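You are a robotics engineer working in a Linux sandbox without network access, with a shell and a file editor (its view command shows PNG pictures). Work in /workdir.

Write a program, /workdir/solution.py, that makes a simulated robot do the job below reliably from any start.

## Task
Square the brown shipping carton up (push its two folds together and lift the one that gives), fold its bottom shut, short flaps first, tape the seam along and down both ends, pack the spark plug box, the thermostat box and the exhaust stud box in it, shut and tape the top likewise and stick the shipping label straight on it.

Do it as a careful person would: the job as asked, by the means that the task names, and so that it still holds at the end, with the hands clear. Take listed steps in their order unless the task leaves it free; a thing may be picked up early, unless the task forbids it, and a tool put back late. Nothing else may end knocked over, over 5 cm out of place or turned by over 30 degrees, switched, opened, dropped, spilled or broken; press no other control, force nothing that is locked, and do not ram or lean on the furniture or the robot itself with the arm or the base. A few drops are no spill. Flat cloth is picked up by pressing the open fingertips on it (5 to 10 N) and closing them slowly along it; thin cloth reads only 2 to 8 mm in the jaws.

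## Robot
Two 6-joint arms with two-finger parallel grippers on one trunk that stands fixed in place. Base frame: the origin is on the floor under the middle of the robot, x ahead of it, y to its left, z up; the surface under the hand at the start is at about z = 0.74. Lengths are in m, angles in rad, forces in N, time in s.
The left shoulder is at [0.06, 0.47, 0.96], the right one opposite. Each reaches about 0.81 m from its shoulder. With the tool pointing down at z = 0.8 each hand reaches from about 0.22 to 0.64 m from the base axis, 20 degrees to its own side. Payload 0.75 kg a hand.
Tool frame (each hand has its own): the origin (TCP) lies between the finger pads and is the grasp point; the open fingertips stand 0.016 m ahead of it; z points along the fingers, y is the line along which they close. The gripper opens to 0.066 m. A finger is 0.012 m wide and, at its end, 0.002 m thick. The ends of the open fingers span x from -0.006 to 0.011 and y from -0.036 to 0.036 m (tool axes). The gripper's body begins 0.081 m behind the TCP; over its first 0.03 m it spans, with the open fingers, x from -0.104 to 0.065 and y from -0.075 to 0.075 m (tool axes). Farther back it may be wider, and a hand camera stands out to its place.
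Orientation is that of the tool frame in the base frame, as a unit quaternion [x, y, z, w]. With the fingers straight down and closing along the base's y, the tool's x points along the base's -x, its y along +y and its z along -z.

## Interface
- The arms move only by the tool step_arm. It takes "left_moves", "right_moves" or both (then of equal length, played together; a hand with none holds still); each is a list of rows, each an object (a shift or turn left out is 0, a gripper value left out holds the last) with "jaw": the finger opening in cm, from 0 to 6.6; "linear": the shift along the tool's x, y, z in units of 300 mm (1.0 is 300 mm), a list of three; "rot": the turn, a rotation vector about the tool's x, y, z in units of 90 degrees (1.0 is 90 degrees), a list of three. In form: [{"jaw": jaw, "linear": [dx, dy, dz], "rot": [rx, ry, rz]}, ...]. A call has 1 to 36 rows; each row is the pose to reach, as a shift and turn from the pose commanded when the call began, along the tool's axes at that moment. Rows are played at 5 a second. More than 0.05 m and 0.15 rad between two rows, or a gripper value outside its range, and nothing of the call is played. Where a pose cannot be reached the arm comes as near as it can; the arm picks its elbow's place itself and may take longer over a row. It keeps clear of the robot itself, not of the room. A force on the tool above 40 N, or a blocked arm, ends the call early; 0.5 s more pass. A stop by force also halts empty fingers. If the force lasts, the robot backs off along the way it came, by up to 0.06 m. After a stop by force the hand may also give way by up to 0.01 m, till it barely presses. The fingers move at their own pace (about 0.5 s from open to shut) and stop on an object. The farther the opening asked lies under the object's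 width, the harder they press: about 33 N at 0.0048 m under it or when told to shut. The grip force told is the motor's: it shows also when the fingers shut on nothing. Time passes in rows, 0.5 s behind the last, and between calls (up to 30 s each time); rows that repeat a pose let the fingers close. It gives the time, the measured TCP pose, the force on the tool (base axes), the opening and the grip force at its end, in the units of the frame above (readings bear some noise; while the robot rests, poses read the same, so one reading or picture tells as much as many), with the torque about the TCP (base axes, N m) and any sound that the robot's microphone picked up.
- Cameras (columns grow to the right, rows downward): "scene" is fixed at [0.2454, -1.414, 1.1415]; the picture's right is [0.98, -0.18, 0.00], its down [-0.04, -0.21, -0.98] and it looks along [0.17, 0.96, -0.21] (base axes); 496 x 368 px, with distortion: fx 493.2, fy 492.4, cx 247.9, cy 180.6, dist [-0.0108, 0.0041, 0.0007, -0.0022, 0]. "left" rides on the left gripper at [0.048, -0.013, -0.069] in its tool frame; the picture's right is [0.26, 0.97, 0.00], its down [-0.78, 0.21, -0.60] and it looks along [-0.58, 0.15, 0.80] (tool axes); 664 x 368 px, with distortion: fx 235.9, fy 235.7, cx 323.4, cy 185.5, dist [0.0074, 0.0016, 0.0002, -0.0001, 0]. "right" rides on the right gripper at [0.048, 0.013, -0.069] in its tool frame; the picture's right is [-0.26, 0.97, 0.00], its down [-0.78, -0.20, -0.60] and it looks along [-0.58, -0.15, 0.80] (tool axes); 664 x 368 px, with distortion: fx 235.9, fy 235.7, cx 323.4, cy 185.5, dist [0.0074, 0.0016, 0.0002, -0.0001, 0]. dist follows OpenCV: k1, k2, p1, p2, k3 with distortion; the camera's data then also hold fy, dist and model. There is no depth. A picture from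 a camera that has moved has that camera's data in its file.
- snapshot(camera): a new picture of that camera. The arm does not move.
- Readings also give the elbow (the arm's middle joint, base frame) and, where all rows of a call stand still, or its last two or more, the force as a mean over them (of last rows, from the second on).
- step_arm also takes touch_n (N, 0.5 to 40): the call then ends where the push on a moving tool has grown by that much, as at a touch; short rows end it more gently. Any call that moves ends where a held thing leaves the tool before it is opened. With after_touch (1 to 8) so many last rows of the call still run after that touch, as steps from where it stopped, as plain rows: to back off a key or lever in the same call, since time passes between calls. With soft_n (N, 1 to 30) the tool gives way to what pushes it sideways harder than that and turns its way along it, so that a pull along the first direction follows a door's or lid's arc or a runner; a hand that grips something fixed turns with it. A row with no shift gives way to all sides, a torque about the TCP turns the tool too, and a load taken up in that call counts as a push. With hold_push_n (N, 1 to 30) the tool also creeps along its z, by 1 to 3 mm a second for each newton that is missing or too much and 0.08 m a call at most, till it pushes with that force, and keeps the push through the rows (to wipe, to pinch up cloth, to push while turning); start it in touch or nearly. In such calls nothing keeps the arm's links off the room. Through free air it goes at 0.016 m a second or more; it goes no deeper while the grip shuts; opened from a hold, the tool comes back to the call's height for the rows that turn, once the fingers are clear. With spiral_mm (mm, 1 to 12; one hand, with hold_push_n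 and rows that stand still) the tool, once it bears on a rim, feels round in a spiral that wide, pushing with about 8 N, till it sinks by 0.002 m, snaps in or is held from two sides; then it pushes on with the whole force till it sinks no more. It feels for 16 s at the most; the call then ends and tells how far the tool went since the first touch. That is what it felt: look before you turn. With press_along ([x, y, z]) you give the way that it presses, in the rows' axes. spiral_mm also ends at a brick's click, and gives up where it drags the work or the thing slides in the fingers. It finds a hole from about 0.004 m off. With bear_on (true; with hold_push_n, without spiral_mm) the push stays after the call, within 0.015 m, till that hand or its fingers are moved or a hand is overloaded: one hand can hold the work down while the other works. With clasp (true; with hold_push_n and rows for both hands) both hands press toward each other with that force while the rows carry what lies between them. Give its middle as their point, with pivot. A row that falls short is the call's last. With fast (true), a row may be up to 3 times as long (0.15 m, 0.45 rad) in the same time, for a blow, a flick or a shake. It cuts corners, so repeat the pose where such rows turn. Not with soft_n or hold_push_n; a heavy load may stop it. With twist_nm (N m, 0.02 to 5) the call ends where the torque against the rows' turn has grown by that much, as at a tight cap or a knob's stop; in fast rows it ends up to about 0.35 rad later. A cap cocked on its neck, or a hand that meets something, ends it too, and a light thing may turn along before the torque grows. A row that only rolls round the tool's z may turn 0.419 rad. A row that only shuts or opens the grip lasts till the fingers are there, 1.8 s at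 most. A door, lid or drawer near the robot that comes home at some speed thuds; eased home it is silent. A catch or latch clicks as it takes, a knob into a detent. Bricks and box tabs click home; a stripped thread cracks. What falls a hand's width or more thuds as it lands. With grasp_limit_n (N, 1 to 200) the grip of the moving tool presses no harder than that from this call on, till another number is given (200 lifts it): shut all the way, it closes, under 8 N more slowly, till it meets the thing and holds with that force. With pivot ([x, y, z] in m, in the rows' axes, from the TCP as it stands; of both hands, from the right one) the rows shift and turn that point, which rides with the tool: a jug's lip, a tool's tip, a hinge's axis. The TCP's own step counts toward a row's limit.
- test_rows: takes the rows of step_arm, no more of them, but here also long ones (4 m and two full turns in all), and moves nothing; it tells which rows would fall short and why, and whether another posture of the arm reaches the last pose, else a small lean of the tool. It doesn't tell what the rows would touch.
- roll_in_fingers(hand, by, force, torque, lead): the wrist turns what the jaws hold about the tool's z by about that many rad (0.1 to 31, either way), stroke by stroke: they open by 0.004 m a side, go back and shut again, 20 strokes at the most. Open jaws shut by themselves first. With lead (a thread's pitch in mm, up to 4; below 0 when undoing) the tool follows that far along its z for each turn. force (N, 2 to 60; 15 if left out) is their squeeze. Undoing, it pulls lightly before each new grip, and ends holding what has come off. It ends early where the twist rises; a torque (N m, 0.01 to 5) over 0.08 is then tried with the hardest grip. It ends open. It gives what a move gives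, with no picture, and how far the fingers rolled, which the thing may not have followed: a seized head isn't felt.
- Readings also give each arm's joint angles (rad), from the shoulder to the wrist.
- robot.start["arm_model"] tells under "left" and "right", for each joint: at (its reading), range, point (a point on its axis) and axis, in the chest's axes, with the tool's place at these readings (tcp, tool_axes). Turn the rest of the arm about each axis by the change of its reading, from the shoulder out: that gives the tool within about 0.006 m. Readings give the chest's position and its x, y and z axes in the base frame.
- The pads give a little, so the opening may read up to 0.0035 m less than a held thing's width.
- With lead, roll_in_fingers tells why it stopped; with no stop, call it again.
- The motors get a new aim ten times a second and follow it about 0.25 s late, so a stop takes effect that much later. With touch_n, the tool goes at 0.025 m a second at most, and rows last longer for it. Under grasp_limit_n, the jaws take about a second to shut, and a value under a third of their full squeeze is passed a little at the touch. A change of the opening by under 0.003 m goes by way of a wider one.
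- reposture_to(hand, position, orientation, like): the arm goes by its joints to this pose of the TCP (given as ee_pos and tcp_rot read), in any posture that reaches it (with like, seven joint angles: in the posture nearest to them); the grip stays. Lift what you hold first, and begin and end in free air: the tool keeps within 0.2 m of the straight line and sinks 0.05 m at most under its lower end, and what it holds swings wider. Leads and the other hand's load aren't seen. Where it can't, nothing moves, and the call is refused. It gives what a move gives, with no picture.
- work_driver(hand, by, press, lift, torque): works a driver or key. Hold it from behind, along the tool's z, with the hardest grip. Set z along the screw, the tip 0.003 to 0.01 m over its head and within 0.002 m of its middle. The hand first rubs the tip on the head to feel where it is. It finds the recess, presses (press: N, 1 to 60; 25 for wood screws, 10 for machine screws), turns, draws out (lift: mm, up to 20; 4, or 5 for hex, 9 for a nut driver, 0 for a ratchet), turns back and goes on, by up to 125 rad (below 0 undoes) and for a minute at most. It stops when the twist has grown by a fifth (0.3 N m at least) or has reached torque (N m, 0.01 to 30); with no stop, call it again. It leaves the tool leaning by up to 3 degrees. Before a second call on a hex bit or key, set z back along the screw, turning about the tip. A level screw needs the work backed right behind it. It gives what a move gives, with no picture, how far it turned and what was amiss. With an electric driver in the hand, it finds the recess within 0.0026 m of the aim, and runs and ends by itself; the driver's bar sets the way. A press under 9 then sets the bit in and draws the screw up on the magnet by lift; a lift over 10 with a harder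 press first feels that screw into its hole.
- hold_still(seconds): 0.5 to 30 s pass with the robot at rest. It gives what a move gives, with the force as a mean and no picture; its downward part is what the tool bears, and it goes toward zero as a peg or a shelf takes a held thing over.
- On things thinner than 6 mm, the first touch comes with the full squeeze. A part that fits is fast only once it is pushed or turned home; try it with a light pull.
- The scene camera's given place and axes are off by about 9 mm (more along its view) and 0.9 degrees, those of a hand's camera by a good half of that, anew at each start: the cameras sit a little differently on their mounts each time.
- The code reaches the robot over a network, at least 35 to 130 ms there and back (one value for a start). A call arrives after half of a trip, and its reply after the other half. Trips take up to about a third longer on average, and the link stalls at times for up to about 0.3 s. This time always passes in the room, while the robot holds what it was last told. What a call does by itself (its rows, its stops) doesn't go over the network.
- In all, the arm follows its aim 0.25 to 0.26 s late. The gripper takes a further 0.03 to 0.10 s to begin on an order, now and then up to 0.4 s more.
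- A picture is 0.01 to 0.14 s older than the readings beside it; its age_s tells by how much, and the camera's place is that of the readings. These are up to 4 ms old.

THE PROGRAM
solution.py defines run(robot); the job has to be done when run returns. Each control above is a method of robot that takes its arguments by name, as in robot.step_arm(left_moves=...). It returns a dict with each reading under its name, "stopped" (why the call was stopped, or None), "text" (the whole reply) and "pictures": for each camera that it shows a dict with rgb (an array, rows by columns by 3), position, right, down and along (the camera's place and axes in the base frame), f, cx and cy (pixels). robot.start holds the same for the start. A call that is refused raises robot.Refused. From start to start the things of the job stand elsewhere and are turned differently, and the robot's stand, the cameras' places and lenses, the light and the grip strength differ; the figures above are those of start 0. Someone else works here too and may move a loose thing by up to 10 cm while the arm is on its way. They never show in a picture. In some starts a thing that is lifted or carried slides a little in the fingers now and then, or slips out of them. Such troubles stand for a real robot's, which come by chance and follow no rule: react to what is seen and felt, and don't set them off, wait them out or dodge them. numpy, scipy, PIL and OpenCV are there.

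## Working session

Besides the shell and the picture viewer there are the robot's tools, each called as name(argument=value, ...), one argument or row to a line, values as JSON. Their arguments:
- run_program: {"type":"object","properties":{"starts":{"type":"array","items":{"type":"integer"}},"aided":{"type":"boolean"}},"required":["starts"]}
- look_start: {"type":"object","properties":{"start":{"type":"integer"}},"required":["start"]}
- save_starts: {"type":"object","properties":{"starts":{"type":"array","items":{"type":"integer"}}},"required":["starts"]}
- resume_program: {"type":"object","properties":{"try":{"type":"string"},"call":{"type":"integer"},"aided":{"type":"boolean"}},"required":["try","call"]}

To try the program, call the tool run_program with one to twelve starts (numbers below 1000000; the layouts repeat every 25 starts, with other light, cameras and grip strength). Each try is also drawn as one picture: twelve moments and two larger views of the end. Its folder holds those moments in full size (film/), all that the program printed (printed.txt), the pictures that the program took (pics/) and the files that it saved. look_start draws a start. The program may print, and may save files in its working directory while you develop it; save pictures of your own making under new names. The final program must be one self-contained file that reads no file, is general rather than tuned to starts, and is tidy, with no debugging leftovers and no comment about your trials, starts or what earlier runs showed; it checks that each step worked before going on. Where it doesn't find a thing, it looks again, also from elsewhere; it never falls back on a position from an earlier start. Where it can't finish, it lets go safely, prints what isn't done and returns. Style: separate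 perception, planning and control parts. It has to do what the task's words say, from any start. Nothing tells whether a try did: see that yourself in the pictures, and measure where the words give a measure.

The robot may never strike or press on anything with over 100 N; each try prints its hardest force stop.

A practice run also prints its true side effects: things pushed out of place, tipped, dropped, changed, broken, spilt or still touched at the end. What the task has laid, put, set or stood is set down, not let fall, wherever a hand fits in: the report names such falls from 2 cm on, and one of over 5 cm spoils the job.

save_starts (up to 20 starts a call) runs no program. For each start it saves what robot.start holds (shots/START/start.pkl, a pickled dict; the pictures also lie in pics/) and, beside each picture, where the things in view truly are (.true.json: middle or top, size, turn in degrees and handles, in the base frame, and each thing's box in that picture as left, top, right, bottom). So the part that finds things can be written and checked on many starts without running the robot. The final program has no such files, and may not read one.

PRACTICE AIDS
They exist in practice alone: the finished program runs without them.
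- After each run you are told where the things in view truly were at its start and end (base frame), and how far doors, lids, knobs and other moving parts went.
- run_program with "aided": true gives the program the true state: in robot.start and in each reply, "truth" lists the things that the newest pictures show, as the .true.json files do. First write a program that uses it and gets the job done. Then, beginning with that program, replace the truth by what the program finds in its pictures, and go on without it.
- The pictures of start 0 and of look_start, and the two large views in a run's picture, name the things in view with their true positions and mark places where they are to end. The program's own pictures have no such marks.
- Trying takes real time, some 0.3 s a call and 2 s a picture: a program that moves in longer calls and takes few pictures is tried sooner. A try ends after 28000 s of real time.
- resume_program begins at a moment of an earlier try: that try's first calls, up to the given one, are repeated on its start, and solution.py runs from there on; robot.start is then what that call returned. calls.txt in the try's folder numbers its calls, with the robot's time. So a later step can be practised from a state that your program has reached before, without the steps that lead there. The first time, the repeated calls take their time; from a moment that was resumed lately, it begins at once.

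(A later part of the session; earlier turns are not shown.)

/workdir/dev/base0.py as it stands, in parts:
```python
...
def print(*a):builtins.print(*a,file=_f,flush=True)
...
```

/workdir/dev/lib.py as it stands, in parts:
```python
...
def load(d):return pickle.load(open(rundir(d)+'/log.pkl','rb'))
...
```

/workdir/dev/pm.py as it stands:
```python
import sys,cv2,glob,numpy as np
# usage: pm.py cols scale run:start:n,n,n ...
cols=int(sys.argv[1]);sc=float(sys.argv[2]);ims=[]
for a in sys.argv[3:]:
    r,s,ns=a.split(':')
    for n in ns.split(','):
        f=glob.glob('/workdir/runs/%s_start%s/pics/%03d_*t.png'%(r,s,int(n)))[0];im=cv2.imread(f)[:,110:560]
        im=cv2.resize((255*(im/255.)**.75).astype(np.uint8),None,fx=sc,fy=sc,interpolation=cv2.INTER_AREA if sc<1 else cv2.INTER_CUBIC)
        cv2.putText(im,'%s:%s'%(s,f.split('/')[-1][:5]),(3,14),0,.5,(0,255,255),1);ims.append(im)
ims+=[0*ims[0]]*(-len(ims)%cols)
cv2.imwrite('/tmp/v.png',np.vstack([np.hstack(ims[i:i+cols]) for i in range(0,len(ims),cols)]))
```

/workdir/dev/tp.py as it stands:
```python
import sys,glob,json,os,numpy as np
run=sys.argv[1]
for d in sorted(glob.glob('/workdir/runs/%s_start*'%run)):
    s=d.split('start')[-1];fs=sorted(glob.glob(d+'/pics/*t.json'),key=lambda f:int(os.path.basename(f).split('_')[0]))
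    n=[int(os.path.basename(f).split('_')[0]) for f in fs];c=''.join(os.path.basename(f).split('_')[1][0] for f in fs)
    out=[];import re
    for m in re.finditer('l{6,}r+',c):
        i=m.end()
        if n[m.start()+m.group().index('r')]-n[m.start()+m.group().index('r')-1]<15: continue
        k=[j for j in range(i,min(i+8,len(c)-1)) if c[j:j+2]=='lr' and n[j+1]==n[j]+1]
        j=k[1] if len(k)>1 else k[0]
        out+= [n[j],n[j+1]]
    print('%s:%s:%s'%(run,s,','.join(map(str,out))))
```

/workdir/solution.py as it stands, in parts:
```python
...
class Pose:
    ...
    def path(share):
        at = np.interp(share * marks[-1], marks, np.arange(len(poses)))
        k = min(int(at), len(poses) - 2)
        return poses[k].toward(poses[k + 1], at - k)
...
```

run_program(
  starts=[152,153,155,157,158,160,161,162,163,168,171,173],
)

```text
start 152: the program ran to its end; ended at 1138 s after 575 calls; force stops 0; side effects: none; picture: runs/081_start152/film.png
truly, at the start (base frame, m): brown shipping carton middle [0.416, -0.079, 0.742], turned -101.0 degrees; spark plug box middle [0.552, 0.276, 0.76], turned 171.0 degrees; brown shipping carton inside top [0.372, -0.07, 0.818], turned -101.0 degrees; thermostat box middle [0.351, 0.173, 0.76], turned 174.0 degrees; exhaust stud box middle [0.495, 0.115, 0.755], turned 145.0 degrees; shipping label middle [0.627, 0.085, 0.815], turned -66.0 degrees; brown shipping carton left bottom flap middle [0.34, -0.028, 0.748], turned to 0.0 degrees (shut 90.0, open 0.0); brown shipping carton front bottom flap middle [0.329, -0.061, 0.742], turned to 0.0 degrees (shut 90.0, open 0.0); brown shipping carton back bottom flap middle [0.299, -0.208, 0.751], turned to 0.0 degrees (shut 90.0, open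 0.0); brown shipping carton left wall middle [0.423, -0.044, 0.748], turned to 2.0 degrees (shut 90.0, open 0.0); brown shipping carton back wall middle [0.387, -0.226, 0.751], turned to 178.0 degrees (shut 90.0, open 0.0); brown shipping carton left top flap middle [0.506, -0.061, 0.748], turned to 0.0 degrees (shut 90.0, open 0.0); brown shipping carton front top flap middle [0.503, -0.096, 0.742], turned to 0.0 degrees (shut 90.0, open 0.0); brown shipping carton back top flap middle [0.474, -0.243, 0.751], turned to 0.0 degrees (shut 90.0, open 0.0); label feeder middle [0.657, 0.099, 0.777], turned -66.0 degrees
truly, at the end (base frame, m): brown shipping carton middle [0.451, -0.155, 0.792], turned -62.0 degrees; shipping label middle [0.334, -0.177, 0.846], turned -152.0 degrees; brown shipping carton right top flap middle [0.418, -0.259, 0.839], turned to 89.9 degrees (shut 90.0, open 0.0); brown shipping carton back top flap middle [0.352, -0.213, 0.843], turned to 90.0 degrees (shut 90.0, open 0.0); brown shipping carton right wall middle [0.437, -0.292, 0.792], turned to 87.9 degrees (shut 90.0, open 0.0); brown shipping carton back wall middle [0.318, -0.231, 0.792], turned to 92.1 degrees (shut 90.0, open 0.0); red tape gun middle [0.464, -0.537, 0.769], turned 14.0 degrees; brown shipping carton front top flap middle [0.418, -0.173, 0.843], turned to 90.2 degrees (shut 90.0, open 0.0); brown shipping carton left top flap middle [0.351, -0.127, 0.839], turned to 90.4 degrees (shut 90.0, open 0.0); brown shipping carton left wall middle [0.332, -0.094, 0.792], turned to 87.9 degrees (shut 90.0, open 0.0)
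truly, parts that move: brown shipping carton left bottom flap turns from 90 (shut) to 0 (open) degrees: 0 at the start, 0 to 150.8 on the way, 89.7 at the end; brown shipping carton front bottom flap turns from 90 (shut) to 0 (open) degrees: 0 at the start, -1.5 to 90.4 on the way, 90 at the end; brown shipping carton back bottom flap turns from 90 (shut) to 0 (open) degrees: 0 at the start, -13 to 90.3 on the way, 90 at the end; brown shipping carton left wall turns from 90 (shut) to 0 (open) degrees: 2 at the start, 2 to 132.6 on the way, 87.9 at the end; brown shipping carton back wall turns from 90 (shut) to 0 (open) degrees: 178 at the start, 47.4 to 178 on the way, 92.1 at the end; brown shipping carton left top flap turns from 90 (shut) to 0 (open) degrees: 0 at the start, 0 to 150.8 on the way, 90.4 at the end; brown shipping carton front top flap turns from 90 (shut) to 0 (open) degrees: 0 at the start, -103.4 to 90.4 on the way, 90.2 at the end; brown shipping carton back top flap turns from 90 (shut) to 0 (open) degrees: 0 at the start, -104.4 to 90.3 on the way, 90 at the end

start 153: the program ran to its end; ended at 1088 s after 535 calls; force stops 0; side effects: none; picture: runs/081_start153/film.png
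truly, at the start (base frame, m): spark plug box middle [0.475, 0.067, 0.76], turned 150.0 degrees; brown shipping carton inside top [0.431, -0.168, 0.818], turned -99.0 degrees; thermostat box middle [0.372, 0.206, 0.76], turned 140.0 degrees; exhaust stud box middle [0.585, 0.048, 0.755], turned -68.0 degrees; shipping label middle [0.678, 0.128, 0.815], turned -90.0 degrees; brown shipping carton left bottom flap middle [0.397, -0.127, 0.748], turned to 0.0 degrees (shut 90.0, open 0.0); brown shipping carton front bottom flap middle [0.388, -0.161, 0.742], turned to 0.0 degrees (shut 90.0, open 0.0); brown shipping carton back bottom flap middle [0.363, -0.309, 0.751], turned to 0.0 degrees (shut 90.0, open 0.0); brown shipping carton left wall middle [0.481, -0.14, 0.748], turned to 2.0 degrees (shut 90.0, open 0.0); brown shipping carton back wall middle [0.451, -0.323, 0.751], turned to 178.0 degrees (shut 90.0, open 0.0); brown shipping carton left top flap middle [0.565, -0.154, 0.748], turned to 0.0 degrees (shut 90.0, open 0.0); brown shipping carton front top flap middle [0.563, -0.19, 0.742], turned to 0.0 degrees (shut 90.0, open 0.0); brown shipping carton back top flap middle [0.539, -0.337, 0.751], turned to 0.0 degrees (shut 90.0, open 0.0)
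truly, at the end (base frame, m): brown shipping carton middle [0.474, -0.163, 0.792], turned -60.0 degrees; shipping label middle [0.44, -0.172, 0.845], turned -149.0 degrees; brown shipping carton right top flap middle [0.445, -0.268, 0.839], turned to 89.9 degrees (shut 90.0, open 0.0); brown shipping carton back top flap middle [0.377, -0.226, 0.843], turned to 89.9 degrees (shut 90.0, open 0.0); brown shipping carton back wall middle [0.344, -0.245, 0.792], turned to 92.0 degrees (shut 90.0, open 0.0); brown shipping carton right wall middle [0.465, -0.301, 0.792], turned to 88.0 degrees (shut 90.0, open 0.0); brown shipping carton front top flap middle [0.441, -0.182, 0.843], turned to 90.3 degrees (shut 90.0, open 0.0); brown shipping carton left top flap middle [0.373, -0.14, 0.839], turned to 90.7 degrees (shut 90.0, open 0.0); red tape gun middle [0.512, -0.54, 0.769], turned 13.0 degrees; brown shipping carton front bottom flap middle [0.441, -0.182, 0.742], turned to 90.0 degrees (shut 90.0, open 0.0); brown shipping carton left wall middle [0.352, -0.108, 0.792], turned to 88.0 degrees (shut 90.0, open 0.0)
truly, parts that move: brown shipping carton left bottom flap turns from 90 (shut) to 0 (open) degrees: 0 at the start, 0 to 150.9 on the way, 89.7 at the end; brown shipping carton front bottom flap turns from 90 (shut) to 0 (open) degrees: 0 at the start, -1.6 to 90.3 on the way, 90 at the end; brown shipping carton back bottom flap turns from 90 (shut) to 0 (open) degrees: 0 at the start, -13.5 to 90.4 on the way, 90 at the end; brown shipping carton left wall turns from 90 (shut) to 0 (open) degrees: 2 at the start, 2 to 131.7 on the way, 88 at the end; brown shipping carton back wall turns from 90 (shut) to 0 (open) degrees: 178 at the start, 48.3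 to 178 on the way, 92 at the end; brown shipping carton left top flap turns from 90 (shut) to 0 (open) degrees: 0 at the start, 0 to 151.2 on the way, 90.7 at the end; brown shipping carton front top flap turns from 90 (shut) to 0 (open) degrees: 0 at the start, -101.6 to 90.4 on the way, 90.3 at the end; brown shipping carton back top flap turns from 90 (shut) to 0 (open) degrees: 0 at the start, -100.8 to 90.4 on the way, 89.9 at the end
Trouble: the thermostat box has been moved.

start 155: the program ran to its end; ended at 1185 s after 574 calls; force stops 0; side effects: none; picture: runs/081_start155/film.png
truly, at the start (base frame, m): brown shipping carton middle [0.379, -0.128, 0.742], turned -70.0 degrees; spark plug box middle [0.457, 0.074, 0.76], turned 153.0 degrees; brown shipping carton inside top [0.337, -0.143, 0.818], turned -70.0 degrees; thermostat box middle [0.296, 0.115, 0.76], turned 37.0 degrees; exhaust stud box middle [0.438, 0.208, 0.755], turned -33.0 degrees; shipping label middle [0.612, 0.072, 0.815], turned -77.0 degrees; brown shipping carton left bottom flap middle [0.287, -0.124, 0.748], turned to 0.0 degrees (shut 90.0, open 0.0); brown shipping carton left wall middle [0.367, -0.095, 0.748], turned to 2.0 degrees (shut 90.0, open 0.0); brown shipping carton front bottom flap middle [0.296, -0.159, 0.742], turned to 0.0 degrees (shut 90.0, open 0.0); brown shipping carton left top flap middle [0.447, -0.066, 0.748], turned to 0.0 degrees (shut 90.0, open 0.0); brown shipping carton front top flap middle [0.463, -0.098, 0.742], turned to 0.0 degrees (shut 90.0, open 0.0); brown shipping carton back bottom flap middle [0.347, -0.299, 0.751], turned to 0.0 degrees (shut 90.0, open 0.0); brown shipping carton back wall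 middle [0.431, -0.269, 0.751], turned to 178.0 degrees (shut 90.0, open 0.0); brown shipping carton right bottom flap middle [0.363, -0.331, 0.744], turned to -0.0 degrees (shut 90.0, open 0.0); brown shipping carton right wall middle [0.443, -0.302, 0.744], turned to 2.0 degrees (shut 90.0, open 0.0); brown shipping carton back top flap middle [0.514, -0.239, 0.751], turned to 0.0 degrees (shut 90.0, open 0.0)
truly, at the end (base frame, m): brown shipping carton middle [0.435, -0.143, 0.792], turned -56.0 degrees; shipping label middle [0.388, -0.143, 0.846], turned -146.0 degrees; brown shipping carton right top flap middle [0.413, -0.25, 0.839], turned to 90.0 degrees (shut 90.0, open 0.0); brown shipping carton back top flap middle [0.342, -0.211, 0.843], turned to 89.7 degrees (shut 90.0, open 0.0); brown shipping carton right wall middle [0.435, -0.281, 0.792], turned to 88.0 degrees (shut 90.0, open 0.0); red tape gun middle [0.421, -0.54, 0.769], turned 12.0 degrees; brown shipping carton back wall middle [0.311, -0.233, 0.792], turned to 92.0 degrees (shut 90.0, open 0.0); brown shipping carton front top flap middle [0.404, -0.164, 0.843], turned to 90.3 degrees (shut 90.0, open 0.0); brown shipping carton left wall middle [0.311, -0.095, 0.792], turned to 88.0 degrees (shut 90.0, open 0.0)
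truly, parts that move: brown shipping carton left bottom flap turns from 90 (shut) to 0 (open) degrees: 0 at the start, 0 to 150.9 on the way, 89.7 at the end; brown shipping carton left wall turns from 90 (shut) to 0 (open) degrees: 2 at the start, 2 to 131.9 on the way, 88 at the end; brown shipping carton front bottom flap turns from 90 (shut) to 0 (open) degrees: 0 at the start, -1.5 to 90.4 on the way, 90 at the end; brown shipping carton left top flap turns from 90 (shut) to 0 (open) degrees: 0 at the start, -0.2 to 150.2 on the way, 90.4 at the end; brown shipping carton front top flap turns from 90 (shut) to 0 (open) degrees: 0 at the start, -104.3 to 90.4 on the way, 90.3 at the end; brown shipping carton back bottom flap turns from 90 (shut) to 0 (open) degrees: 0 at the start, -12.5 to 90.3 on the way, 90 at the end; brown shipping carton back wall turns from 90 (shut) to 0 (open) degrees: 178 at the start, 48.1 to 178 on the way, 92 at the end; brown shipping carton right bottom flap turns from 90 (shut) to 0 (open) degrees: -0 at the start, -0 to 150.3 on the way, 89.7 at the end
Trouble: the spark plug box has been moved.

start 157: the program ran to its end; ended at 1069 s after 544 calls; force stops 0; side effects: none; picture: runs/081_start157/film.png
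truly, at the start (base frame, m): brown shipping carton middle [0.382, -0.135, 0.742], turned -87.0 degrees; spark plug box middle [0.347, 0.096, 0.76], turned -70.0 degrees; brown shipping carton inside top [0.338, -0.138, 0.818], turned -87.0 degrees; thermostat box middle [0.417, 0.202, 0.76], turned 133.0 degrees; exhaust stud box middle [0.591, -0.047, 0.755], turned -95.0 degrees; shipping label middle [0.529, 0.14, 0.815], turned -89.0 degrees; brown shipping carton back wall middle [0.39, -0.285, 0.751], turned to 178.0 degrees (shut 90.0, open 0.0); brown shipping carton left wall middle [0.38, -0.1, 0.748], turned to 2.0 degrees (shut 90.0, open 0.0); brown shipping carton back bottom flap middle [0.301, -0.29, 0.751], turned to 0.0 degrees (shut 90.0, open 0.0); brown shipping carton front bottom flap middle [0.293, -0.14, 0.742], turned to 0.0 degrees (shut 90.0, open 0.0); brown shipping carton left bottom flap middle [0.295, -0.105, 0.748], turned to 0.0 degrees (shut 90.0, open 0.0); brown shipping carton back top flap middle [0.479, -0.28, 0.751], turned to 0.0 degrees (shut 90.0, open 0.0); brown shipping carton front top flap middle [0.471, -0.13, 0.742], turned to 0.0 degrees (shut 90.0, open 0.0); label feeder middle [0.562, 0.141, 0.777], turned -89.0 degrees; brown shipping carton left top flap middle [0.465, -0.096, 0.748], turned to 0.0 degrees (shut 90.0, open 0.0); leaflet middle [0.697, -0.307, 0.873], turned -91.0 degrees
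truly, at the end (base frame, m): brown shipping carton middle [0.423, -0.129, 0.792], turned -60.0 degrees; shipping label middle [0.385, -0.141, 0.845], turned -151.0 degrees; brown shipping carton right top flap middle [0.394, -0.235, 0.839], turned to 90.0 degrees (shut 90.0, open 0.0); brown shipping carton back top flap middle [0.326, -0.192, 0.843], turned to 89.9 degrees (shut 90.0, open 0.0); brown shipping carton right wall middle [0.415, -0.267, 0.792], turned to 88.0 degrees (shut 90.0, open 0.0); red tape gun middle [0.421, -0.539, 0.769], turned 10.0 degrees; brown shipping carton back wall middle [0.293, -0.211, 0.792], turned to 92.0 degrees (shut 90.0, open 0.0); brown shipping carton front top flap middle [0.39, -0.149, 0.843], turned to 90.3 degrees (shut 90.0, open 0.0); brown shipping carton left top flap middle [0.322, -0.106, 0.839], turned to 90.0 degrees (shut 90.0, open 0.0); brown shipping carton left wall middle [0.302, -0.074, 0.792], turned to 88.0 degrees (shut 90.0, open 0.0); leaflet middle [0.697, -0.307, 0.873], turned -91.0 degrees
truly, parts that move: brown shipping carton back wall turns from 90 (shut) to 0 (open) degrees: 178 at the start, 45.5 to 178 on the way, 92 at the end; brown shipping carton left wall turns from 90 (shut) to 0 (open) degrees: 2 at the start, 2 to 134.5 on the way, 88 at the end; brown shipping carton back bottom flap turns from 90 (shut) to 0 (open) degrees: 0 at the start, -12.9 to 90.4 on the way, 90 at the end; brown shipping carton front bottom flap turns from 90 (shut) to 0 (open) degrees: 0 at the start, -2.2 to 90.3 on the way, 90 at the end; brown shipping carton left bottom flap turns from 90 (shut) to 0 (open) degrees: 0 at the start, 0 to 150.9 on the way, 89.7 at the end; brown shipping carton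 back top flap turns from 90 (shut) to 0 (open) degrees: 0 at the start, -100.6 to 90.3 on the way, 89.9 at the end; brown shipping carton front top flap turns from 90 (shut) to 0 (open) degrees: 0 at the start, -102.4 to 90.4 on the way, 90.3 at the end; brown shipping carton left top flap turns from 90 (shut) to 0 (open) degrees: 0 at the start, 0 to 150.9 on the way, 90 at the end
Trouble: the right arm has fallen short.
Trouble: the left hand has lost its hold.

start 158: the program ran to its end; ended at 989 s after 492 calls; force stops 0; side effects: none; picture: runs/081_start158/film.png
truly, at the start (base frame, m): spark plug box middle [0.33, 0.169, 0.76], turned 22.0 degrees; brown shipping carton inside top [0.303, -0.057, 0.818], turned -91.0 degrees; thermostat box middle [0.449, 0.134, 0.76], turned -173.0 degrees; exhaust stud box middle [0.446, 0.298, 0.755], turned -9.0 degrees; shipping label middle [0.552, 0.213, 0.815], turned -60.0 degrees; label feeder middle [0.58, 0.229, 0.777], turned -60.0 degrees; brown shipping carton left wall middle [0.349, -0.022, 0.748], turned to 2.0 degrees (shut 90.0, open 0.0); brown shipping carton back wall middle [0.345, -0.207, 0.751], turned to 178.0 degrees (shut 90.0, open 0.0); brown shipping carton front top flap middle [0.437, -0.059, 0.742], turned to 0.0 degrees (shut 90.0, open 0.0); brown shipping carton front bottom flap middle [0.259, -0.056, 0.742], turned to 0.0 degrees (shut 90.0, open 0.0); brown shipping carton left top flap middle [0.433, -0.024, 0.748], turned to 0.0 degrees (shut 90.0, open 0.0); brown shipping carton left bottom flap middle [0.264, -0.021, 0.748], turned to 0.0 degrees (shut 90.0, open 0.0); brown shipping carton back top flap middle [0.434, -0.209, 0.751], turned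 to 0.0 degrees (shut 90.0, open 0.0); brown shipping carton back bottom flap middle [0.256, -0.206, 0.751], turned to 0.0 degrees (shut 90.0, open 0.0)
truly, at the end (base frame, m): brown shipping carton middle [0.429, -0.14, 0.792], turned -59.0 degrees; shipping label middle [0.332, -0.2, 0.845], turned -149.0 degrees; brown shipping carton right top flap middle [0.402, -0.245, 0.839], turned to 89.9 degrees (shut 90.0, open 0.0); brown shipping carton back top flap middle [0.333, -0.204, 0.843], turned to 90.0 degrees (shut 90.0, open 0.0); red tape gun middle [0.416, -0.489, 0.769], turned 11.0 degrees; brown shipping carton right wall middle [0.422, -0.278, 0.792], turned to 88.0 degrees (shut 90.0, open 0.0); brown shipping carton back wall middle [0.3, -0.224, 0.792], turned to 92.0 degrees (shut 90.0, open 0.0); brown shipping carton front top flap middle [0.396, -0.16, 0.843], turned to 90.3 degrees (shut 90.0, open 0.0); brown shipping carton left top flap middle [0.327, -0.118, 0.839], turned to 90.6 degrees (shut 90.0, open 0.0); brown shipping carton front bottom flap middle [0.396, -0.16, 0.742], turned to 90.0 degrees (shut 90.0, open 0.0); label feeder middle [0.58, 0.229, 0.777], turned -60.0 degrees; brown shipping carton left wall middle [0.306, -0.086, 0.792], turned to 88.0 degrees (shut 90.0, open 0.0)
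truly, parts that move: brown shipping carton left wall turns from 90 (shut) to 0 (open) degrees: 2 at the start, 2 to 133 on the way, 88 at the end; brown shipping carton back wall turns from 90 (shut) to 0 (open) degrees: 178 at the start, 47 to 178 on the way, 92 at the end; brown shipping carton front top flap turns from 90 (shut) to 0 (open) degrees: 0 at the start, -104.1 to 90.4 on the way, 90.3 at the end; brown shipping carton front bottom flap turns from 90 (shut) to 0 (open) degrees: 0 at the start, -1.5 to 90.5 on the way, 90 at the end; brown shipping carton left top flap turns from 90 (shut) to 0 (open) degrees: 0 at the start, 0 to 151.4 on the way, 90.6 at the end; brown shipping carton left bottom flap turns from 90 (shut) to 0 (open) degrees: 0 at the start, 0 to 151.2 on the way, 89.7 at the end; brown shipping carton back top flap turns from 90 (shut) to 0 (open) degrees: 0 at the start, -101.4 to 90.3 on the way, 90 at the end; brown shipping carton back bottom flap turns from 90 (shut) to 0 (open) degrees: 0 at the start, -11.3 to 90.4 on the way, 90 at the end
Trouble: the thermostat box has been moved.

start 160: the program ran to its end; ended at 1028 s after 510 calls; force stops 0; side effects: none; picture: runs/081_start160/film.png
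truly, at the start (base frame, m): brown shipping carton middle [0.281, -0.167, 0.742], turned -86.0 degrees; spark plug box middle [0.444, 0.001, 0.76], turned 32.0 degrees; brown shipping carton inside top [0.236, -0.17, 0.818], turned -86.0 degrees; thermostat box middle [0.355, 0.22, 0.76], turned 39.0 degrees; exhaust stud box middle [0.31, 0.015, 0.755], turned -75.0 degrees; shipping label middle [0.589, 0.005, 0.815], turned -92.0 degrees; brown shipping carton back top flap middle [0.379, -0.311, 0.751], turned to 0.0 degrees (shut 90.0, open 0.0); brown shipping carton back wall middle [0.29, -0.316, 0.751], turned to 178.0 degrees (shut 90.0, open 0.0); red tape gun middle [0.404, -0.586, 0.769], turned 10.0 degrees; leaflet middle [0.764, -0.337, 0.873], turned -88.0 degrees; brown shipping carton front top flap middle [0.369, -0.161, 0.742], turned to 0.0 degrees (shut 90.0, open 0.0); brown shipping carton left top flap middle [0.363, -0.126, 0.748], turned to 0.0 degrees (shut 90.0, open 0.0); brown shipping carton left wall middle [0.278, -0.132, 0.748], turned to 2.0 degrees (shut 90.0, open 0.0); brown shipping carton back bottom flap middle [0.202, -0.322, 0.751], turned to 0.0 degrees (shut 90.0, open 0.0); label feeder middle [0.622, 0.003, 0.777], turned -92.0 degrees; brown shipping carton left bottom flap middle [0.194, -0.137, 0.748], turned to 0.0 degrees (shut 90.0, open 0.0)
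truly, at the end (base frame, m): brown shipping carton middle [0.432, -0.135, 0.792], turned -58.0 degrees; shipping label middle [0.393, -0.143, 0.845], turned -148.0 degrees; brown shipping carton right top flap middle [0.406, -0.241, 0.839], turned to 90.0 degrees (shut 90.0, open 0.0); brown shipping carton back top flap middle [0.337, -0.2, 0.843], turned to 89.9 degrees (shut 90.0, open 0.0); brown shipping carton right wall middle [0.427, -0.272, 0.792], turned to 88.0 degrees (shut 90.0, open 0.0); brown shipping carton back wall middle [0.304, -0.22, 0.792], turned to 92.0 degrees (shut 90.0, open 0.0); red tape gun middle [0.409, -0.589, 0.769], turned 12.0 degrees; brown shipping carton front top flap middle [0.4, -0.155, 0.843], turned to 90.3 degrees (shut 90.0, open 0.0); brown shipping carton left top flap middle [0.33, -0.114, 0.839], turned to 90.3 degrees (shut 90.0, open 0.0); brown shipping carton left wall middle [0.309, -0.082, 0.792], turned to 88.0 degrees (shut 90.0, open 0.0)
truly, parts that move: brown shipping carton back top flap turns from 90 (shut) to 0 (open) degrees: 0 at the start, -100.4 to 90.3 on the way, 89.9 at the end; brown shipping carton back wall turns from 90 (shut) to 0 (open) degrees: 178 at the start, 45 to 178 on the way, 92 at the end; brown shipping carton front top flap turns from 90 (shut) to 0 (open) degrees: 0 at the start, -104.5 to 90.3 on the way, 90.3 at the end; brown shipping carton left top flap turns from 90 (shut) to 0 (open) degrees: 0 at the start, 0 to 150.8 on the way, 90.3 at the end; brown shipping carton left wall turns from 90 (shut) to 0 (open) degrees: 2 at the start, 2 to 135 on the way, 88 at the end; brown shipping carton back bottom flap turns from 90 (shut) to 0 (open) degrees: 0 at the start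, -14.2 to 90.4 on the way, 90 at the end; brown shipping carton left bottom flap turns from 90 (shut) to 0 (open) degrees: 0 at the start, 0 to 151.9 on the way, 89.7 at the end; brown shipping carton right wall turns from 90 (shut) to 0 (open) degrees: 2 at the start, 2 to 88.9 on the way, 88 at the end
Trouble: the left hand has lost its hold.

start 161: the program ran to its end; ended at 1041 s after 523 calls; force stops 0; side effects: none; picture: runs/081_start161/film.png
truly, at the start (base frame, m): brown shipping carton middle [0.361, -0.136, 0.742], turned -63.0 degrees; spark plug box middle [0.306, 0.112, 0.76], turned 92.0 degrees; brown shipping carton inside top [0.321, -0.157, 0.818], turned -63.0 degrees; thermostat box middle [0.369, 0.272, 0.76], turned 39.0 degrees; exhaust stud box middle [0.399, 0.055, 0.755], turned 11.0 degrees; shipping label middle [0.533, 0.076, 0.815], turned -64.0 degrees; brown shipping carton left wall middle [0.345, -0.105, 0.748], turned to 2.0 degrees (shut 90.0, open 0.0); brown shipping carton left bottom flap middle [0.27, -0.144, 0.748], turned to 0.0 degrees (shut 90.0, open 0.0); brown shipping carton front bottom flap middle [0.282, -0.177, 0.742], turned to 0.0 degrees (shut 90.0, open 0.0); brown shipping carton left top flap middle [0.421, -0.066, 0.748], turned to 0.0 degrees (shut 90.0, open 0.0); brown shipping carton front top flap middle [0.44, -0.095, 0.742], turned to 0.0 degrees (shut 90.0, open 0.0); brown shipping carton back wall middle [0.43, -0.269, 0.751], turned to 178.0 degrees (shut 90.0, open 0.0); brown shipping carton back bottom flap middle [0.351, -0.31, 0.751], turned to 0.0 degrees (shut 90.0, open 0.0); brown shipping carton back top flap middle [0.509, -0.229, 0.751],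 turned to 0.0 degrees (shut 90.0, open 0.0); brown shipping carton right wall middle [0.446, -0.301, 0.744], turned to 2.0 degrees (shut 90.0, open 0.0); brown shipping carton right bottom flap middle [0.37, -0.34, 0.744], turned to -0.0 degrees (shut 90.0, open 0.0)
truly, at the end (base frame, m): brown shipping carton middle [0.432, -0.138, 0.792], turned -58.0 degrees; shipping label middle [0.387, -0.137, 0.845], turned -148.0 degrees; brown shipping carton right top flap middle [0.407, -0.244, 0.839], turned to 90.0 degrees (shut 90.0, open 0.0); brown shipping carton back top flap middle [0.337, -0.204, 0.843], turned to 89.8 degrees (shut 90.0, open 0.0); brown shipping carton right wall middle [0.428, -0.276, 0.792], turned to 87.9 degrees (shut 90.0, open 0.0); red tape gun middle [0.413, -0.54, 0.769], turned 11.0 degrees; brown shipping carton back wall middle [0.305, -0.225, 0.792], turned to 92.1 degrees (shut 90.0, open 0.0); brown shipping carton front top flap middle [0.399, -0.159, 0.843], turned to 90.3 degrees (shut 90.0, open 0.0); brown shipping carton back bottom flap middle [0.337, -0.204, 0.742], turned to 90.0 degrees (shut 90.0, open 0.0)
truly, parts that move: brown shipping carton left wall turns from 90 (shut) to 0 (open) degrees: 2 at the start, 2 to 133.3 on the way, 87.9 at the end; brown shipping carton left bottom flap turns from 90 (shut) to 0 (open) degrees: 0 at the start, 0 to 151 on the way, 89.7 at the end; brown shipping carton front bottom flap turns from 90 (shut) to 0 (open) degrees: 0 at the start, -1.6 to 90.3 on the way, 90 at the end; brown shipping carton left top flap turns from 90 (shut) to 0 (open) degrees: 0 at the start, 0 to 151 on the way, 90.3 at the end; brown shipping carton front top flap turns from 90 (shut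) to 0 (open) degrees: 0 at the start, -103.6 to 90.4 on the way, 90.3 at the end; brown shipping carton back wall turns from 90 (shut) to 0 (open) degrees: 178 at the start, 46.7 to 178 on the way, 92.1 at the end; brown shipping carton back bottom flap turns from 90 (shut) to 0 (open) degrees: 0 at the start, -15.1 to 90.4 on the way, 90 at the end; brown shipping carton back top flap turns from 90 (shut) to 0 (open) degrees: 0 at the start, -104.1 to 90.3 on the way, 89.8 at the end

start 162: the program ran to its end; ended at 1043 s after 513 calls; force stops 0; side effects: none; picture: runs/081_start162/film.png
truly, at the start (base frame, m): brown shipping carton middle [0.342, -0.15, 0.742], turned -61.0 degrees; spark plug box middle [0.563, 0.021, 0.76], turned 14.0 degrees; brown shipping carton inside top [0.303, -0.171, 0.818], turned -61.0 degrees; thermostat box middle [0.469, 0.193, 0.76], turned -84.0 degrees; exhaust stud box middle [0.414, 0.056, 0.755], turned 167.0 degrees; shipping label middle [0.552, 0.159, 0.815], turned -88.0 degrees; brown shipping carton left top flap middle [0.399, -0.078, 0.748], turned to 0.0 degrees (shut 90.0, open 0.0); brown shipping carton back wall middle [0.414, -0.281, 0.751], turned to 178.0 degrees (shut 90.0, open 0.0); brown shipping carton left wall middle [0.325, -0.119, 0.748], turned to 2.0 degrees (shut 90.0, open 0.0); brown shipping carton back bottom flap middle [0.336, -0.324, 0.751], turned to 0.0 degrees (shut 90.0, open 0.0); brown shipping carton front top flap middle [0.42, -0.107, 0.742], turned to 0.0 degrees (shut 90.0, open 0.0); brown shipping carton front bottom flap middle [0.264, -0.192, 0.742], turned to 0.0 degrees (shut 90.0, open 0.0); label feeder middle [0.585, 0.16, 0.777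], turned -88.0 degrees; brown shipping carton left bottom flap middle [0.25, -0.16, 0.748], turned to 0.0 degrees (shut 90.0, open 0.0); brown shipping carton back top flap middle [0.492, -0.238, 0.751], turned to 0.0 degrees (shut 90.0, open 0.0); red tape gun middle [0.404, -0.536, 0.769], turned 10.0 degrees
truly, at the end (base frame, m): brown shipping carton middle [0.425, -0.133, 0.792], turned -60.0 degrees; shipping label middle [0.385, -0.143, 0.845], turned -151.0 degrees; brown shipping carton right top flap middle [0.397, -0.238, 0.839], turned to 90.0 degrees (shut 90.0, open 0.0); brown shipping carton back top flap middle [0.329, -0.196, 0.843], turned to 89.9 degrees (shut 90.0, open 0.0); brown shipping carton right wall middle [0.417, -0.27, 0.792], turned to 87.9 degrees (shut 90.0, open 0.0); red tape gun middle [0.412, -0.539, 0.769], turned 12.0 degrees; brown shipping carton back wall middle [0.296, -0.215, 0.792], turned to 92.1 degrees (shut 90.0, open 0.0); brown shipping carton front top flap middle [0.393, -0.152, 0.843], turned to 90.3 degrees (shut 90.0, open 0.0); brown shipping carton left top flap middle [0.324, -0.11, 0.839], turned to 90.2 degrees (shut 90.0, open 0.0); brown shipping carton front bottom flap middle [0.393, -0.152, 0.742], turned to 90.0 degrees (shut 90.0, open 0.0); brown shipping carton left wall middle [0.304, -0.077, 0.792], turned to 87.9 degrees (shut 90.0, open 0.0)
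truly, parts that move: brown shipping carton left top flap turns from 90 (shut) to 0 (open) degrees: 0 at the start, 0 to 150.3 on the way, 90.2 at the end; brown shipping carton back wall turns from 90 (shut) to 0 (open) degrees: 178 at the start, 47.1 to 178 on the way, 92.1 at the end; brown shipping carton left wall turns from 90 (shut) to 0 (open) degrees: 2 at the start, 2 to 132.9 on the way, 87.9 at the end; brown shipping carton back bottom flap turns from 90 (shut) to 0 (open) degrees: 0 at the start, -14.4 to 90.3 on the way, 90 at the end; brown shipping carton front top flap turns from 90 (shut) to 0 (open) degrees: 0 at the start, -101.5 to 90.3 on the way, 90.3 at the end; brown shipping carton front bottom flap turns from 90 (shut) to 0 (open) degrees: 0 at the start, -1.5 to 90.3 on the way, 90 at the end; brown shipping carton left bottom flap turns from 90 (shut) to 0 (open) degrees: 0 at the start, 0 to 150.8 on the way, 89.7 at the end; brown shipping carton back top flap turns from 90 (shut) to 0 (open) degrees: 0 at the start, -100.9 to 90.3 on the way, 89.9 at the end
Trouble: the thermostat box has been moved.

start 163: the program ran to its end; ended at 953 s after 481 calls; force stops 0; side effects: none; picture: runs/081_start163/film.png
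truly, at the start (base frame, m): brown shipping carton middle [0.41, -0.113, 0.742], turned -58.0 degrees; spark plug box middle [0.432, 0.256, 0.76], turned -136.0 degrees; brown shipping carton inside top [0.372, -0.137, 0.818], turned -58.0 degrees; thermostat box middle [0.339, 0.101, 0.76], turned 37.0 degrees; exhaust stud box middle [0.489, 0.105, 0.755], turned 47.0 degrees; shipping label middle [0.595, 0.17, 0.815], turned -69.0 degrees; brown shipping carton left bottom flap middle [0.319, -0.128, 0.748], turned to 0.0 degrees (shut 90.0, open 0.0); brown shipping carton front bottom flap middle [0.334, -0.16, 0.742], turned to 0.0 degrees (shut 90.0, open 0.0); brown shipping carton left wall middle [0.391, -0.083, 0.748], turned to 2.0 degrees (shut 90.0, open 0.0); brown shipping carton left top flap middle [0.463, -0.038, 0.748], turned to 0.0 degrees (shut 90.0, open 0.0); brown shipping carton front top flap middle [0.485, -0.066, 0.742], turned to 0.0 degrees (shut 90.0, open 0.0); brown shipping carton back bottom flap middle [0.414, -0.287, 0.751], turned to 0.0 degrees (shut 90.0, open 0.0); label feeder middle [0.626, 0.181, 0.777], turned -69.0 degrees; brown shipping carton back wall middle [0.489, -0.24, 0.751], turned to 178.0 degrees (shut 90.0, open 0.0); brown shipping carton right bottom flap middle [0.436, -0.315, 0.744], turned to -0.0 degrees (shut 90.0, open 0.0); brown shipping carton right wall middle [0.508, -0.27, 0.744], turned to 2.0 degrees (shut 90.0, open 0.0)
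truly, at the end (base frame, m): brown shipping carton middle [0.45, -0.15, 0.792], turned -63.0 degrees; shipping label middle [0.412, -0.159, 0.845], turned -153.0 degrees; brown shipping carton right top flap middle [0.414, -0.253, 0.839], turned to 90.0 degrees (shut 90.0, open 0.0); brown shipping carton back top flap middle [0.349, -0.207, 0.843], turned to 89.9 degrees (shut 90.0, open 0.0); brown shipping carton right wall middle [0.432, -0.287, 0.792], turned to 87.9 degrees (shut 90.0, open 0.0); red tape gun middle [0.463, -0.487, 0.769], turned 10.0 degrees; brown shipping carton back wall middle [0.315, -0.224, 0.792], turned to 92.1 degrees (shut 90.0, open 0.0); brown shipping carton front top flap middle [0.416, -0.167, 0.843], turned to 90.3 degrees (shut 90.0, open 0.0); brown shipping carton left top flap middle [0.35, -0.12, 0.839], turned to 90.2 degrees (shut 90.0, open 0.0); brown shipping carton left wall middle [0.332, -0.087, 0.792], turned to 87.9 degrees (shut 90.0, open 0.0)
truly, parts that move: brown shipping carton left bottom flap turns from 90 (shut) to 0 (open) degrees: 0 at the start, 0 to 150.1 on the way, 89.7 at the end; brown shipping carton front bottom flap turns from 90 (shut) to 0 (open) degrees: 0 at the start, -1.5 to 90.3 on the way, 90 at the end; brown shipping carton left wall turns from 90 (shut) to 0 (open) degrees: 2 at the start, 2 to 133 on the way, 87.9 at the end; brown shipping carton left top flap turns from 90 (shut) to 0 (open) degrees: 0 at the start, 0 to 150.2 on the way, 90.2 at the end; brown shipping carton front top flap turns from 90 (shut) to 0 (open) degrees: 0 at the start, -101.5 to 90.3 on the way, 90.3 at the end; brown shipping carton back bottom flap turns from 90 (shut) to 0 (open) degrees: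 0 at the start, -14.9 to 90.3 on the way, 90 at the end; brown shipping carton back wall turns from 90 (shut) to 0 (open) degrees: 178 at the start, 47 to 178 on the way, 92.1 at the end; brown shipping carton right bottom flap turns from 90 (shut) to 0 (open) degrees: -0 at the start, -0 to 150.9 on the way, 89.7 at the end

start 168: the program ran to its end; ended at 968 s after 491 calls; force stops 0; side effects: none; picture: runs/081_start168/film.png
truly, at the start (base frame, m): brown shipping carton middle [0.386, -0.096, 0.742], turned -81.0 degrees; spark plug box middle [0.308, 0.128, 0.76], turned -174.0 degrees; brown shipping carton inside top [0.342, -0.102, 0.818], turned -81.0 degrees; thermostat box middle [0.46, 0.28, 0.76], turned -110.0 degrees; exhaust stud box middle [0.446, 0.124, 0.755], turned 39.0 degrees; shipping label middle [0.611, 0.105, 0.815], turned -80.0 degrees; brown shipping carton left bottom flap middle [0.296, -0.074, 0.748], turned to 0.0 degrees (shut 90.0, open 0.0); brown shipping carton front bottom flap middle [0.298, -0.109, 0.742], turned to 0.0 degrees (shut 90.0, open 0.0); brown shipping carton left wall middle [0.38, -0.061, 0.748], turned to 2.0 degrees (shut 90.0, open 0.0); brown shipping carton back bottom flap middle [0.32, -0.257, 0.751], turned to 0.0 degrees (shut 90.0, open 0.0); brown shipping carton back wall middle [0.408, -0.244, 0.751], turned to 178.0 degrees (shut 90.0, open 0.0); brown shipping carton left top flap middle [0.464, -0.048, 0.748], turned to 0.0 degrees (shut 90.0, open 0.0); brown shipping carton front top flap middle [0.473, -0.082, 0.742], turned to 0.0 degrees (shut 90.0, open 0.0); brown shipping carton right bottom flap middle [0.329, -0.291, 0.744], turned to -0.0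 degrees (shut 90.0, open 0.0); brown shipping carton right wall middle [0.413, -0.279, 0.744], turned to 2.0 degrees (shut 90.0, open 0.0); brown shipping carton back top flap middle [0.496, -0.231, 0.751], turned to 0.0 degrees (shut 90.0, open 0.0)
truly, at the end (base frame, m): brown shipping carton middle [0.455, -0.155, 0.792], turned -62.0 degrees; shipping label middle [0.416, -0.164, 0.845], turned -152.0 degrees; brown shipping carton right top flap middle [0.423, -0.259, 0.839], turned to 89.9 degrees (shut 90.0, open 0.0); brown shipping carton back top flap middle [0.356, -0.214, 0.843], turned to 89.8 degrees (shut 90.0, open 0.0); brown shipping carton right wall middle [0.442, -0.292, 0.792], turned to 88.0 degrees (shut 90.0, open 0.0); brown shipping carton back wall middle [0.322, -0.233, 0.792], turned to 92.0 degrees (shut 90.0, open 0.0); red tape gun middle [0.462, -0.488, 0.769], turned 10.0 degrees; brown shipping carton front top flap middle [0.422, -0.173, 0.843], turned to 90.2 degrees (shut 90.0, open 0.0); brown shipping carton left top flap middle [0.355, -0.128, 0.839], turned to 90.1 degrees (shut 90.0, open 0.0); brown shipping carton left wall middle [0.336, -0.096, 0.792], turned to 88.0 degrees (shut 90.0, open 0.0)
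truly, parts that move: brown shipping carton left bottom flap turns from 90 (shut) to 0 (open) degrees: 0 at the start, 0 to 151 on the way, 89.7 at the end; brown shipping carton front bottom flap turns from 90 (shut) to 0 (open) degrees: 0 at the start, -1.5 to 90.4 on the way, 90 at the end; brown shipping carton left wall turns from 90 (shut) to 0 (open) degrees: 2 at the start, 2 to 131.5 on the way, 88 at the end; brown shipping carton back bottom flap turns from 90 (shut) to 0 (open) degrees: 0 at the start, -13.1 to 90.3 on the way, 90 at the end; brown shipping carton back wall turns from 90 (shut) to 0 (open) degrees: 178 at the start, 48.5 to 178 on the way, 92 at the end; brown shipping carton left top flap turns from 90 (shut) to 0 (open) degrees: 0 at the start, 0 to 150.9 on the way, 90.1 at the end; brown shipping carton front top flap turns from 90 (shut) to 0 (open) degrees: 0 at the start, -99.9 to 90.4 on the way, 90.2 at the end; brown shipping carton right bottom flap turns from 90 (shut) to 0 (open) degrees: -0 at the start, -0 to 150.9 on the way, 89.7 at the end

start 171: the program ran to its end; ended at 1052 s after 538 calls; force stops 0; side effects: none; picture: runs/081_start171/film.png
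truly, at the start (base frame, m): brown shipping carton middle [0.399, -0.235, 0.742], turned -69.0 degrees; spark plug box middle [0.333, -0.013, 0.76], turned -57.0 degrees; brown shipping carton inside top [0.357, -0.252, 0.818], turned -69.0 degrees; thermostat box middle [0.399, 0.113, 0.76], turned 29.0 degrees; exhaust stud box middle [0.364, 0.214, 0.755], turned 84.0 degrees; shipping label middle [0.524, 0.064, 0.815], turned -115.0 degrees; label feeder middle [0.554, 0.05, 0.777], turned -115.0 degrees; brown shipping carton left bottom flap middle [0.307, -0.234, 0.748], turned to 0.0 degrees (shut 90.0, open 0.0); brown shipping carton left wall middle [0.386, -0.203, 0.748], turned to 2.0 degrees (shut 90.0, open 0.0); brown shipping carton front bottom flap middle [0.316, -0.268, 0.742], turned to 0.0 degrees (shut 90.0, open 0.0); brown shipping carton left top flap middle [0.465, -0.172, 0.748], turned to 0.0 degrees (shut 90.0, open 0.0); brown shipping carton front top flap middle [0.482, -0.203, 0.742], turned to 0.0 degrees (shut 90.0, open 0.0); brown shipping carton back bottom flap middle [0.371, -0.407, 0.751], turned to 0.0 degrees (shut 90.0, open 0.0); brown shipping carton back wall middle [0.454, -0.375, 0.751], turned to 178.0 degrees (shut 90.0, open 0.0); brown shipping carton back top flap middle [0.536, -0.343, 0.751], turned to 0.0 degrees (shut 90.0, open 0.0); brown shipping carton right bottom flap middle [0.387, -0.439, 0.744], turned to -0.0 degrees (shut 90.0, open 0.0)
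truly, at the end (base frame, m): brown shipping carton middle [0.428, -0.135, 0.792], turned -58.0 degrees; shipping label middle [0.33, -0.191, 0.845], turned -147.0 degrees; brown shipping carton right top flap middle [0.403, -0.24, 0.839], turned to 89.9 degrees (shut 90.0, open 0.0); brown shipping carton back top flap middle [0.332, -0.199, 0.843], turned to 90.1 degrees (shut 90.0, open 0.0); brown shipping carton right wall middle [0.423, -0.272, 0.792], turned to 88.6 degrees (shut 90.0, open 0.0); brown shipping carton back wall middle [0.3, -0.219, 0.792], turned to 91.4 degrees (shut 90.0, open 0.0); red tape gun middle [0.413, -0.589, 0.769], turned 10.0 degrees; brown shipping carton front top flap middle [0.396, -0.155, 0.843], turned to 90.2 degrees (shut 90.0, open 0.0); brown shipping carton left top flap middle [0.326, -0.114, 0.839], turned to 89.9 degrees (shut 90.0, open 0.0); brown shipping carton back bottom flap middle [0.332, -0.199, 0.742], turned to 90.0 degrees (shut 90.0, open 0.0); brown shipping carton left wall middle [0.304, -0.082, 0.792], turned to 88.6 degrees (shut 90.0, open 0.0)
truly, parts that move: brown shipping carton left bottom flap turns from 90 (shut) to 0 (open) degrees: 0 at the start, 0 to 151.3 on the way, 89.7 at the end; brown shipping carton left wall turns from 90 (shut) to 0 (open) degrees: 2 at the start, 2 to 135 on the way, 88.6 at the end; brown shipping carton front bottom flap turns from 90 (shut) to 0 (open) degrees: 0 at the start, -1.7 to 90.4 on the way, 90 at the end; brown shipping carton left top flap turns from 90 (shut) to 0 (open) degrees: 0 at the start, -0.1 to 150.7 on the way, 89.9 at the end; brown shipping carton front top flap turns from 90 (shut) to 0 (open) degrees: 0 at the start, -101.2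 to 90.3 on the way, 90.2 at the end; brown shipping carton back bottom flap turns from 90 (shut) to 0 (open) degrees: 0 at the start, -14.8 to 90.4 on the way, 90 at the end; brown shipping carton back wall turns from 90 (shut) to 0 (open) degrees: 178 at the start, 45 to 178 on the way, 91.4 at the end; brown shipping carton back top flap turns from 90 (shut) to 0 (open) degrees: 0 at the start, -100.4 to 90.3 on the way, 90.1 at the end
Trouble: the left hand has lost its hold.
Trouble: the right hand has lost its hold.

start 173: the program ran to its end; ended at 991 s after 523 calls; force stops 0; side effects: none; picture: runs/081_start173/film.png
truly, at the start (base frame, m): brown shipping carton middle [0.361, -0.104, 0.742], turned -82.0 degrees; spark plug box middle [0.361, 0.238, 0.76], turned 179.0 degrees; brown shipping carton inside top [0.317, -0.111, 0.818], turned -82.0 degrees; thermostat box middle [0.316, 0.382, 0.76], turned -68.0 degrees; exhaust stud box middle [0.467, 0.135, 0.755], turned 150.0 degrees; shipping label middle [0.468, 0.319, 0.815], turned -68.0 degrees; label feeder middle [0.499, 0.331, 0.777], turned -68.0 degrees; brown shipping carton left bottom flap middle [0.272, -0.082, 0.748], turned to 0.0 degrees (shut 90.0, open 0.0); brown shipping carton left wall middle [0.356, -0.07, 0.748], turned to 2.0 degrees (shut 90.0, open 0.0); brown shipping carton front bottom flap middle [0.273, -0.117, 0.742], turned to 0.0 degrees (shut 90.0, open 0.0); brown shipping carton left top flap middle [0.44, -0.057, 0.748], turned to 0.0 degrees (shut 90.0, open 0.0); brown shipping carton front top flap middle [0.449, -0.092, 0.742], turned to 0.0 degrees (shut 90.0, open 0.0); brown shipping carton back bottom flap middle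 [0.294, -0.265, 0.751], turned to 0.0 degrees (shut 90.0, open 0.0); brown shipping carton back wall middle [0.382, -0.253, 0.751], turned to 178.0 degrees (shut 90.0, open 0.0); brown shipping carton right bottom flap middle [0.303, -0.3, 0.744], turned to -0.0 degrees (shut 90.0, open 0.0); brown shipping carton back top flap middle [0.47, -0.24, 0.751], turned to 0.0 degrees (shut 90.0, open 0.0)
truly, at the end (base frame, m): brown shipping carton middle [0.425, -0.133, 0.792], turned -60.0 degrees; shipping label middle [0.386, -0.143, 0.845], turned -150.0 degrees; brown shipping carton right top flap middle [0.395, -0.237, 0.839], turned to 90.0 degrees (shut 90.0, open 0.0); red tape gun middle [0.414, -0.437, 0.769], turned 9.0 degrees; brown shipping carton back top flap middle [0.327, -0.194, 0.843], turned to 89.9 degrees (shut 90.0, open 0.0); brown shipping carton right wall middle [0.415, -0.27, 0.792], turned to 88.1 degrees (shut 90.0, open 0.0); brown shipping carton back wall middle [0.294, -0.213, 0.792], turned to 91.9 degrees (shut 90.0, open 0.0); label feeder middle [0.499, 0.331, 0.777], turned -68.0 degrees; brown shipping carton front top flap middle [0.391, -0.152, 0.843], turned to 90.3 degrees (shut 90.0, open 0.0)
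truly, parts that move: brown shipping carton left bottom flap turns from 90 (shut) to 0 (open) degrees: 0 at the start, 0 to 151.3 on the way, 89.7 at the end; brown shipping carton left wall turns from 90 (shut) to 0 (open) degrees: 2 at the start, 2 to 131.9 on the way, 88.1 at the end; brown shipping carton front bottom flap turns from 90 (shut) to 0 (open) degrees: 0 at the start, -1.6 to 90.4 on the way, 90 at the end; brown shipping carton left top flap turns from 90 (shut) to 0 (open) degrees: 0 at the start, 0 to 150.6 on the way, 90.5 at the end; brown shipping carton front top flap turns from 90 (shut) to 0 (open) degrees: 0 at the start, -105 to 90.4 on the way, 90.3 at the end; brown shipping carton back bottom flap turns from 90 (shut) to 0 (open) degrees: 0 at the start, -14.9 to 90.4 on the way, 90 at the end; brown shipping carton back wall turns from 90 (shut) to 0 (open) degrees: 178 at the start, 48.1 to 178 on the way, 91.9 at the end; brown shipping carton right bottom flap turns from 90 (shut) to 0 (open) degrees: -0 at the start, -0 to 150.7 on the way, 89.7 at the end
```

```bash
cd /workdir; python3 dev/tp.py 081 | tee /tmp/tp.txt; python3 dev/pm.py 6 0.56 $(cat /tmp/tp.txt); cp /tmp/v.png /tmp/v1.png; cat > /tmp/pk2.py <<'E'
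import glob,os,json,numpy as np
ref=json.load(open('/workdir/runs/080_start115/pics/425_left.json'));A=[];B=[]
num=lambda f:int(os.path.basename(f).split('_')[0])
for l in open('/tmp/tp.txt'):
    _,s,ns=l.strip().split(':');ns=list(map(int,ns.split(',')));d='/workdir/runs/081_start'+s
    fs=sorted(glob.glob(d+'/pics/*t.json'),key=num);g=np.argmax(np.diff(ns))
    fs2=[f for f in fs if ns[g]<num(f)<ns[g+1]];c=''.join(os.path.basename(f).split('_')[1][0] for f in fs2)
    import re
    m=[m for m in re.finditer('l{7,}',c) if num(fs2[m.end()-1])<ns[g+1]-70][-1]
    A.append('081:%s:%d'%(s,num(fs2[m.end()-3])));B.append('081:%s:%d'%(s,num(fs[-1])))
print(' '.join(A+B))
E
python3 dev/pm.py 6 0.56 $(python3 /tmp/pk2.py); cp /tmp/v.png /tmp/v2.png; grep -n -B6 -A2 "lost its hold" solution.py | cut -d- -f2-; for s in 157 160 171; do cat runs/081_start$s/printed.txt; grep -v "step_arm$\|snapshot$" runs/081_start$s/calls.txt | cut -c1-160 | head -8; done
```

```text
081:152:294,295,374,375,592,593
081:153:326,327,547,548
081:155:281,282,364,365,591,592
081:157:330,331,565,566
081:158:290,291,509,510
081:160:306,307,520,521
081:161:312,313,542,543
081:162:295,296,529,530
081:163:274,275,494,495
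081:168:276,277,502,503
081:171:334,335,558,559
081:173:314,315,540,541
            del self.rows[:max(1, int(slip[1]) - 1) if slip else ROWS_A_CALL]
            short = [arm for arm in self.arms if any(key.startswith(arm.name + " hand out of reach") for key in reply)]
            troubles = [stop] if stop and not slip else [f"the {arm.name} arm has fallen short" for arm in short]
            for arm in self.arms:
                if arm.has_lost_hold:
                    arm.let_go()
2277:                    troubles.append(f"the {arm.name} hand has lost its hold")
            if any(troubles):
                self.halt()
Trouble: the right arm has fallen short.
Trouble: the left hand has lost its hold.
30 53.2 s reposture_to
34 62.9 s reposture_to
70 138.4 s reposture_to
73 141.5 s reposture_to
201 376.8 s reposture_to
211 393.3 s reposture_to
218 404.8 s reposture_to
282 551.2 s reposture_to
Trouble: the left hand has lost its hold.
175 343.6 s reposture_to
187 363.1 s reposture_to
194 375.1 s reposture_to
260 520.3 s reposture_to
387 755.6 s reposture_to
396 772.7 s reposture_to
Trouble: the left hand has lost its hold.
Trouble: the right hand has lost its hold.
188 368.5 s reposture_to
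199 386.2 s reposture_to
206 398.3 s reposture_to
218 413.9 s reposture_to
227 433.2 s reposture_to
284 569.2 s reposture_to
421 801.3 s reposture_to
433 820.5 s reposture_to
```

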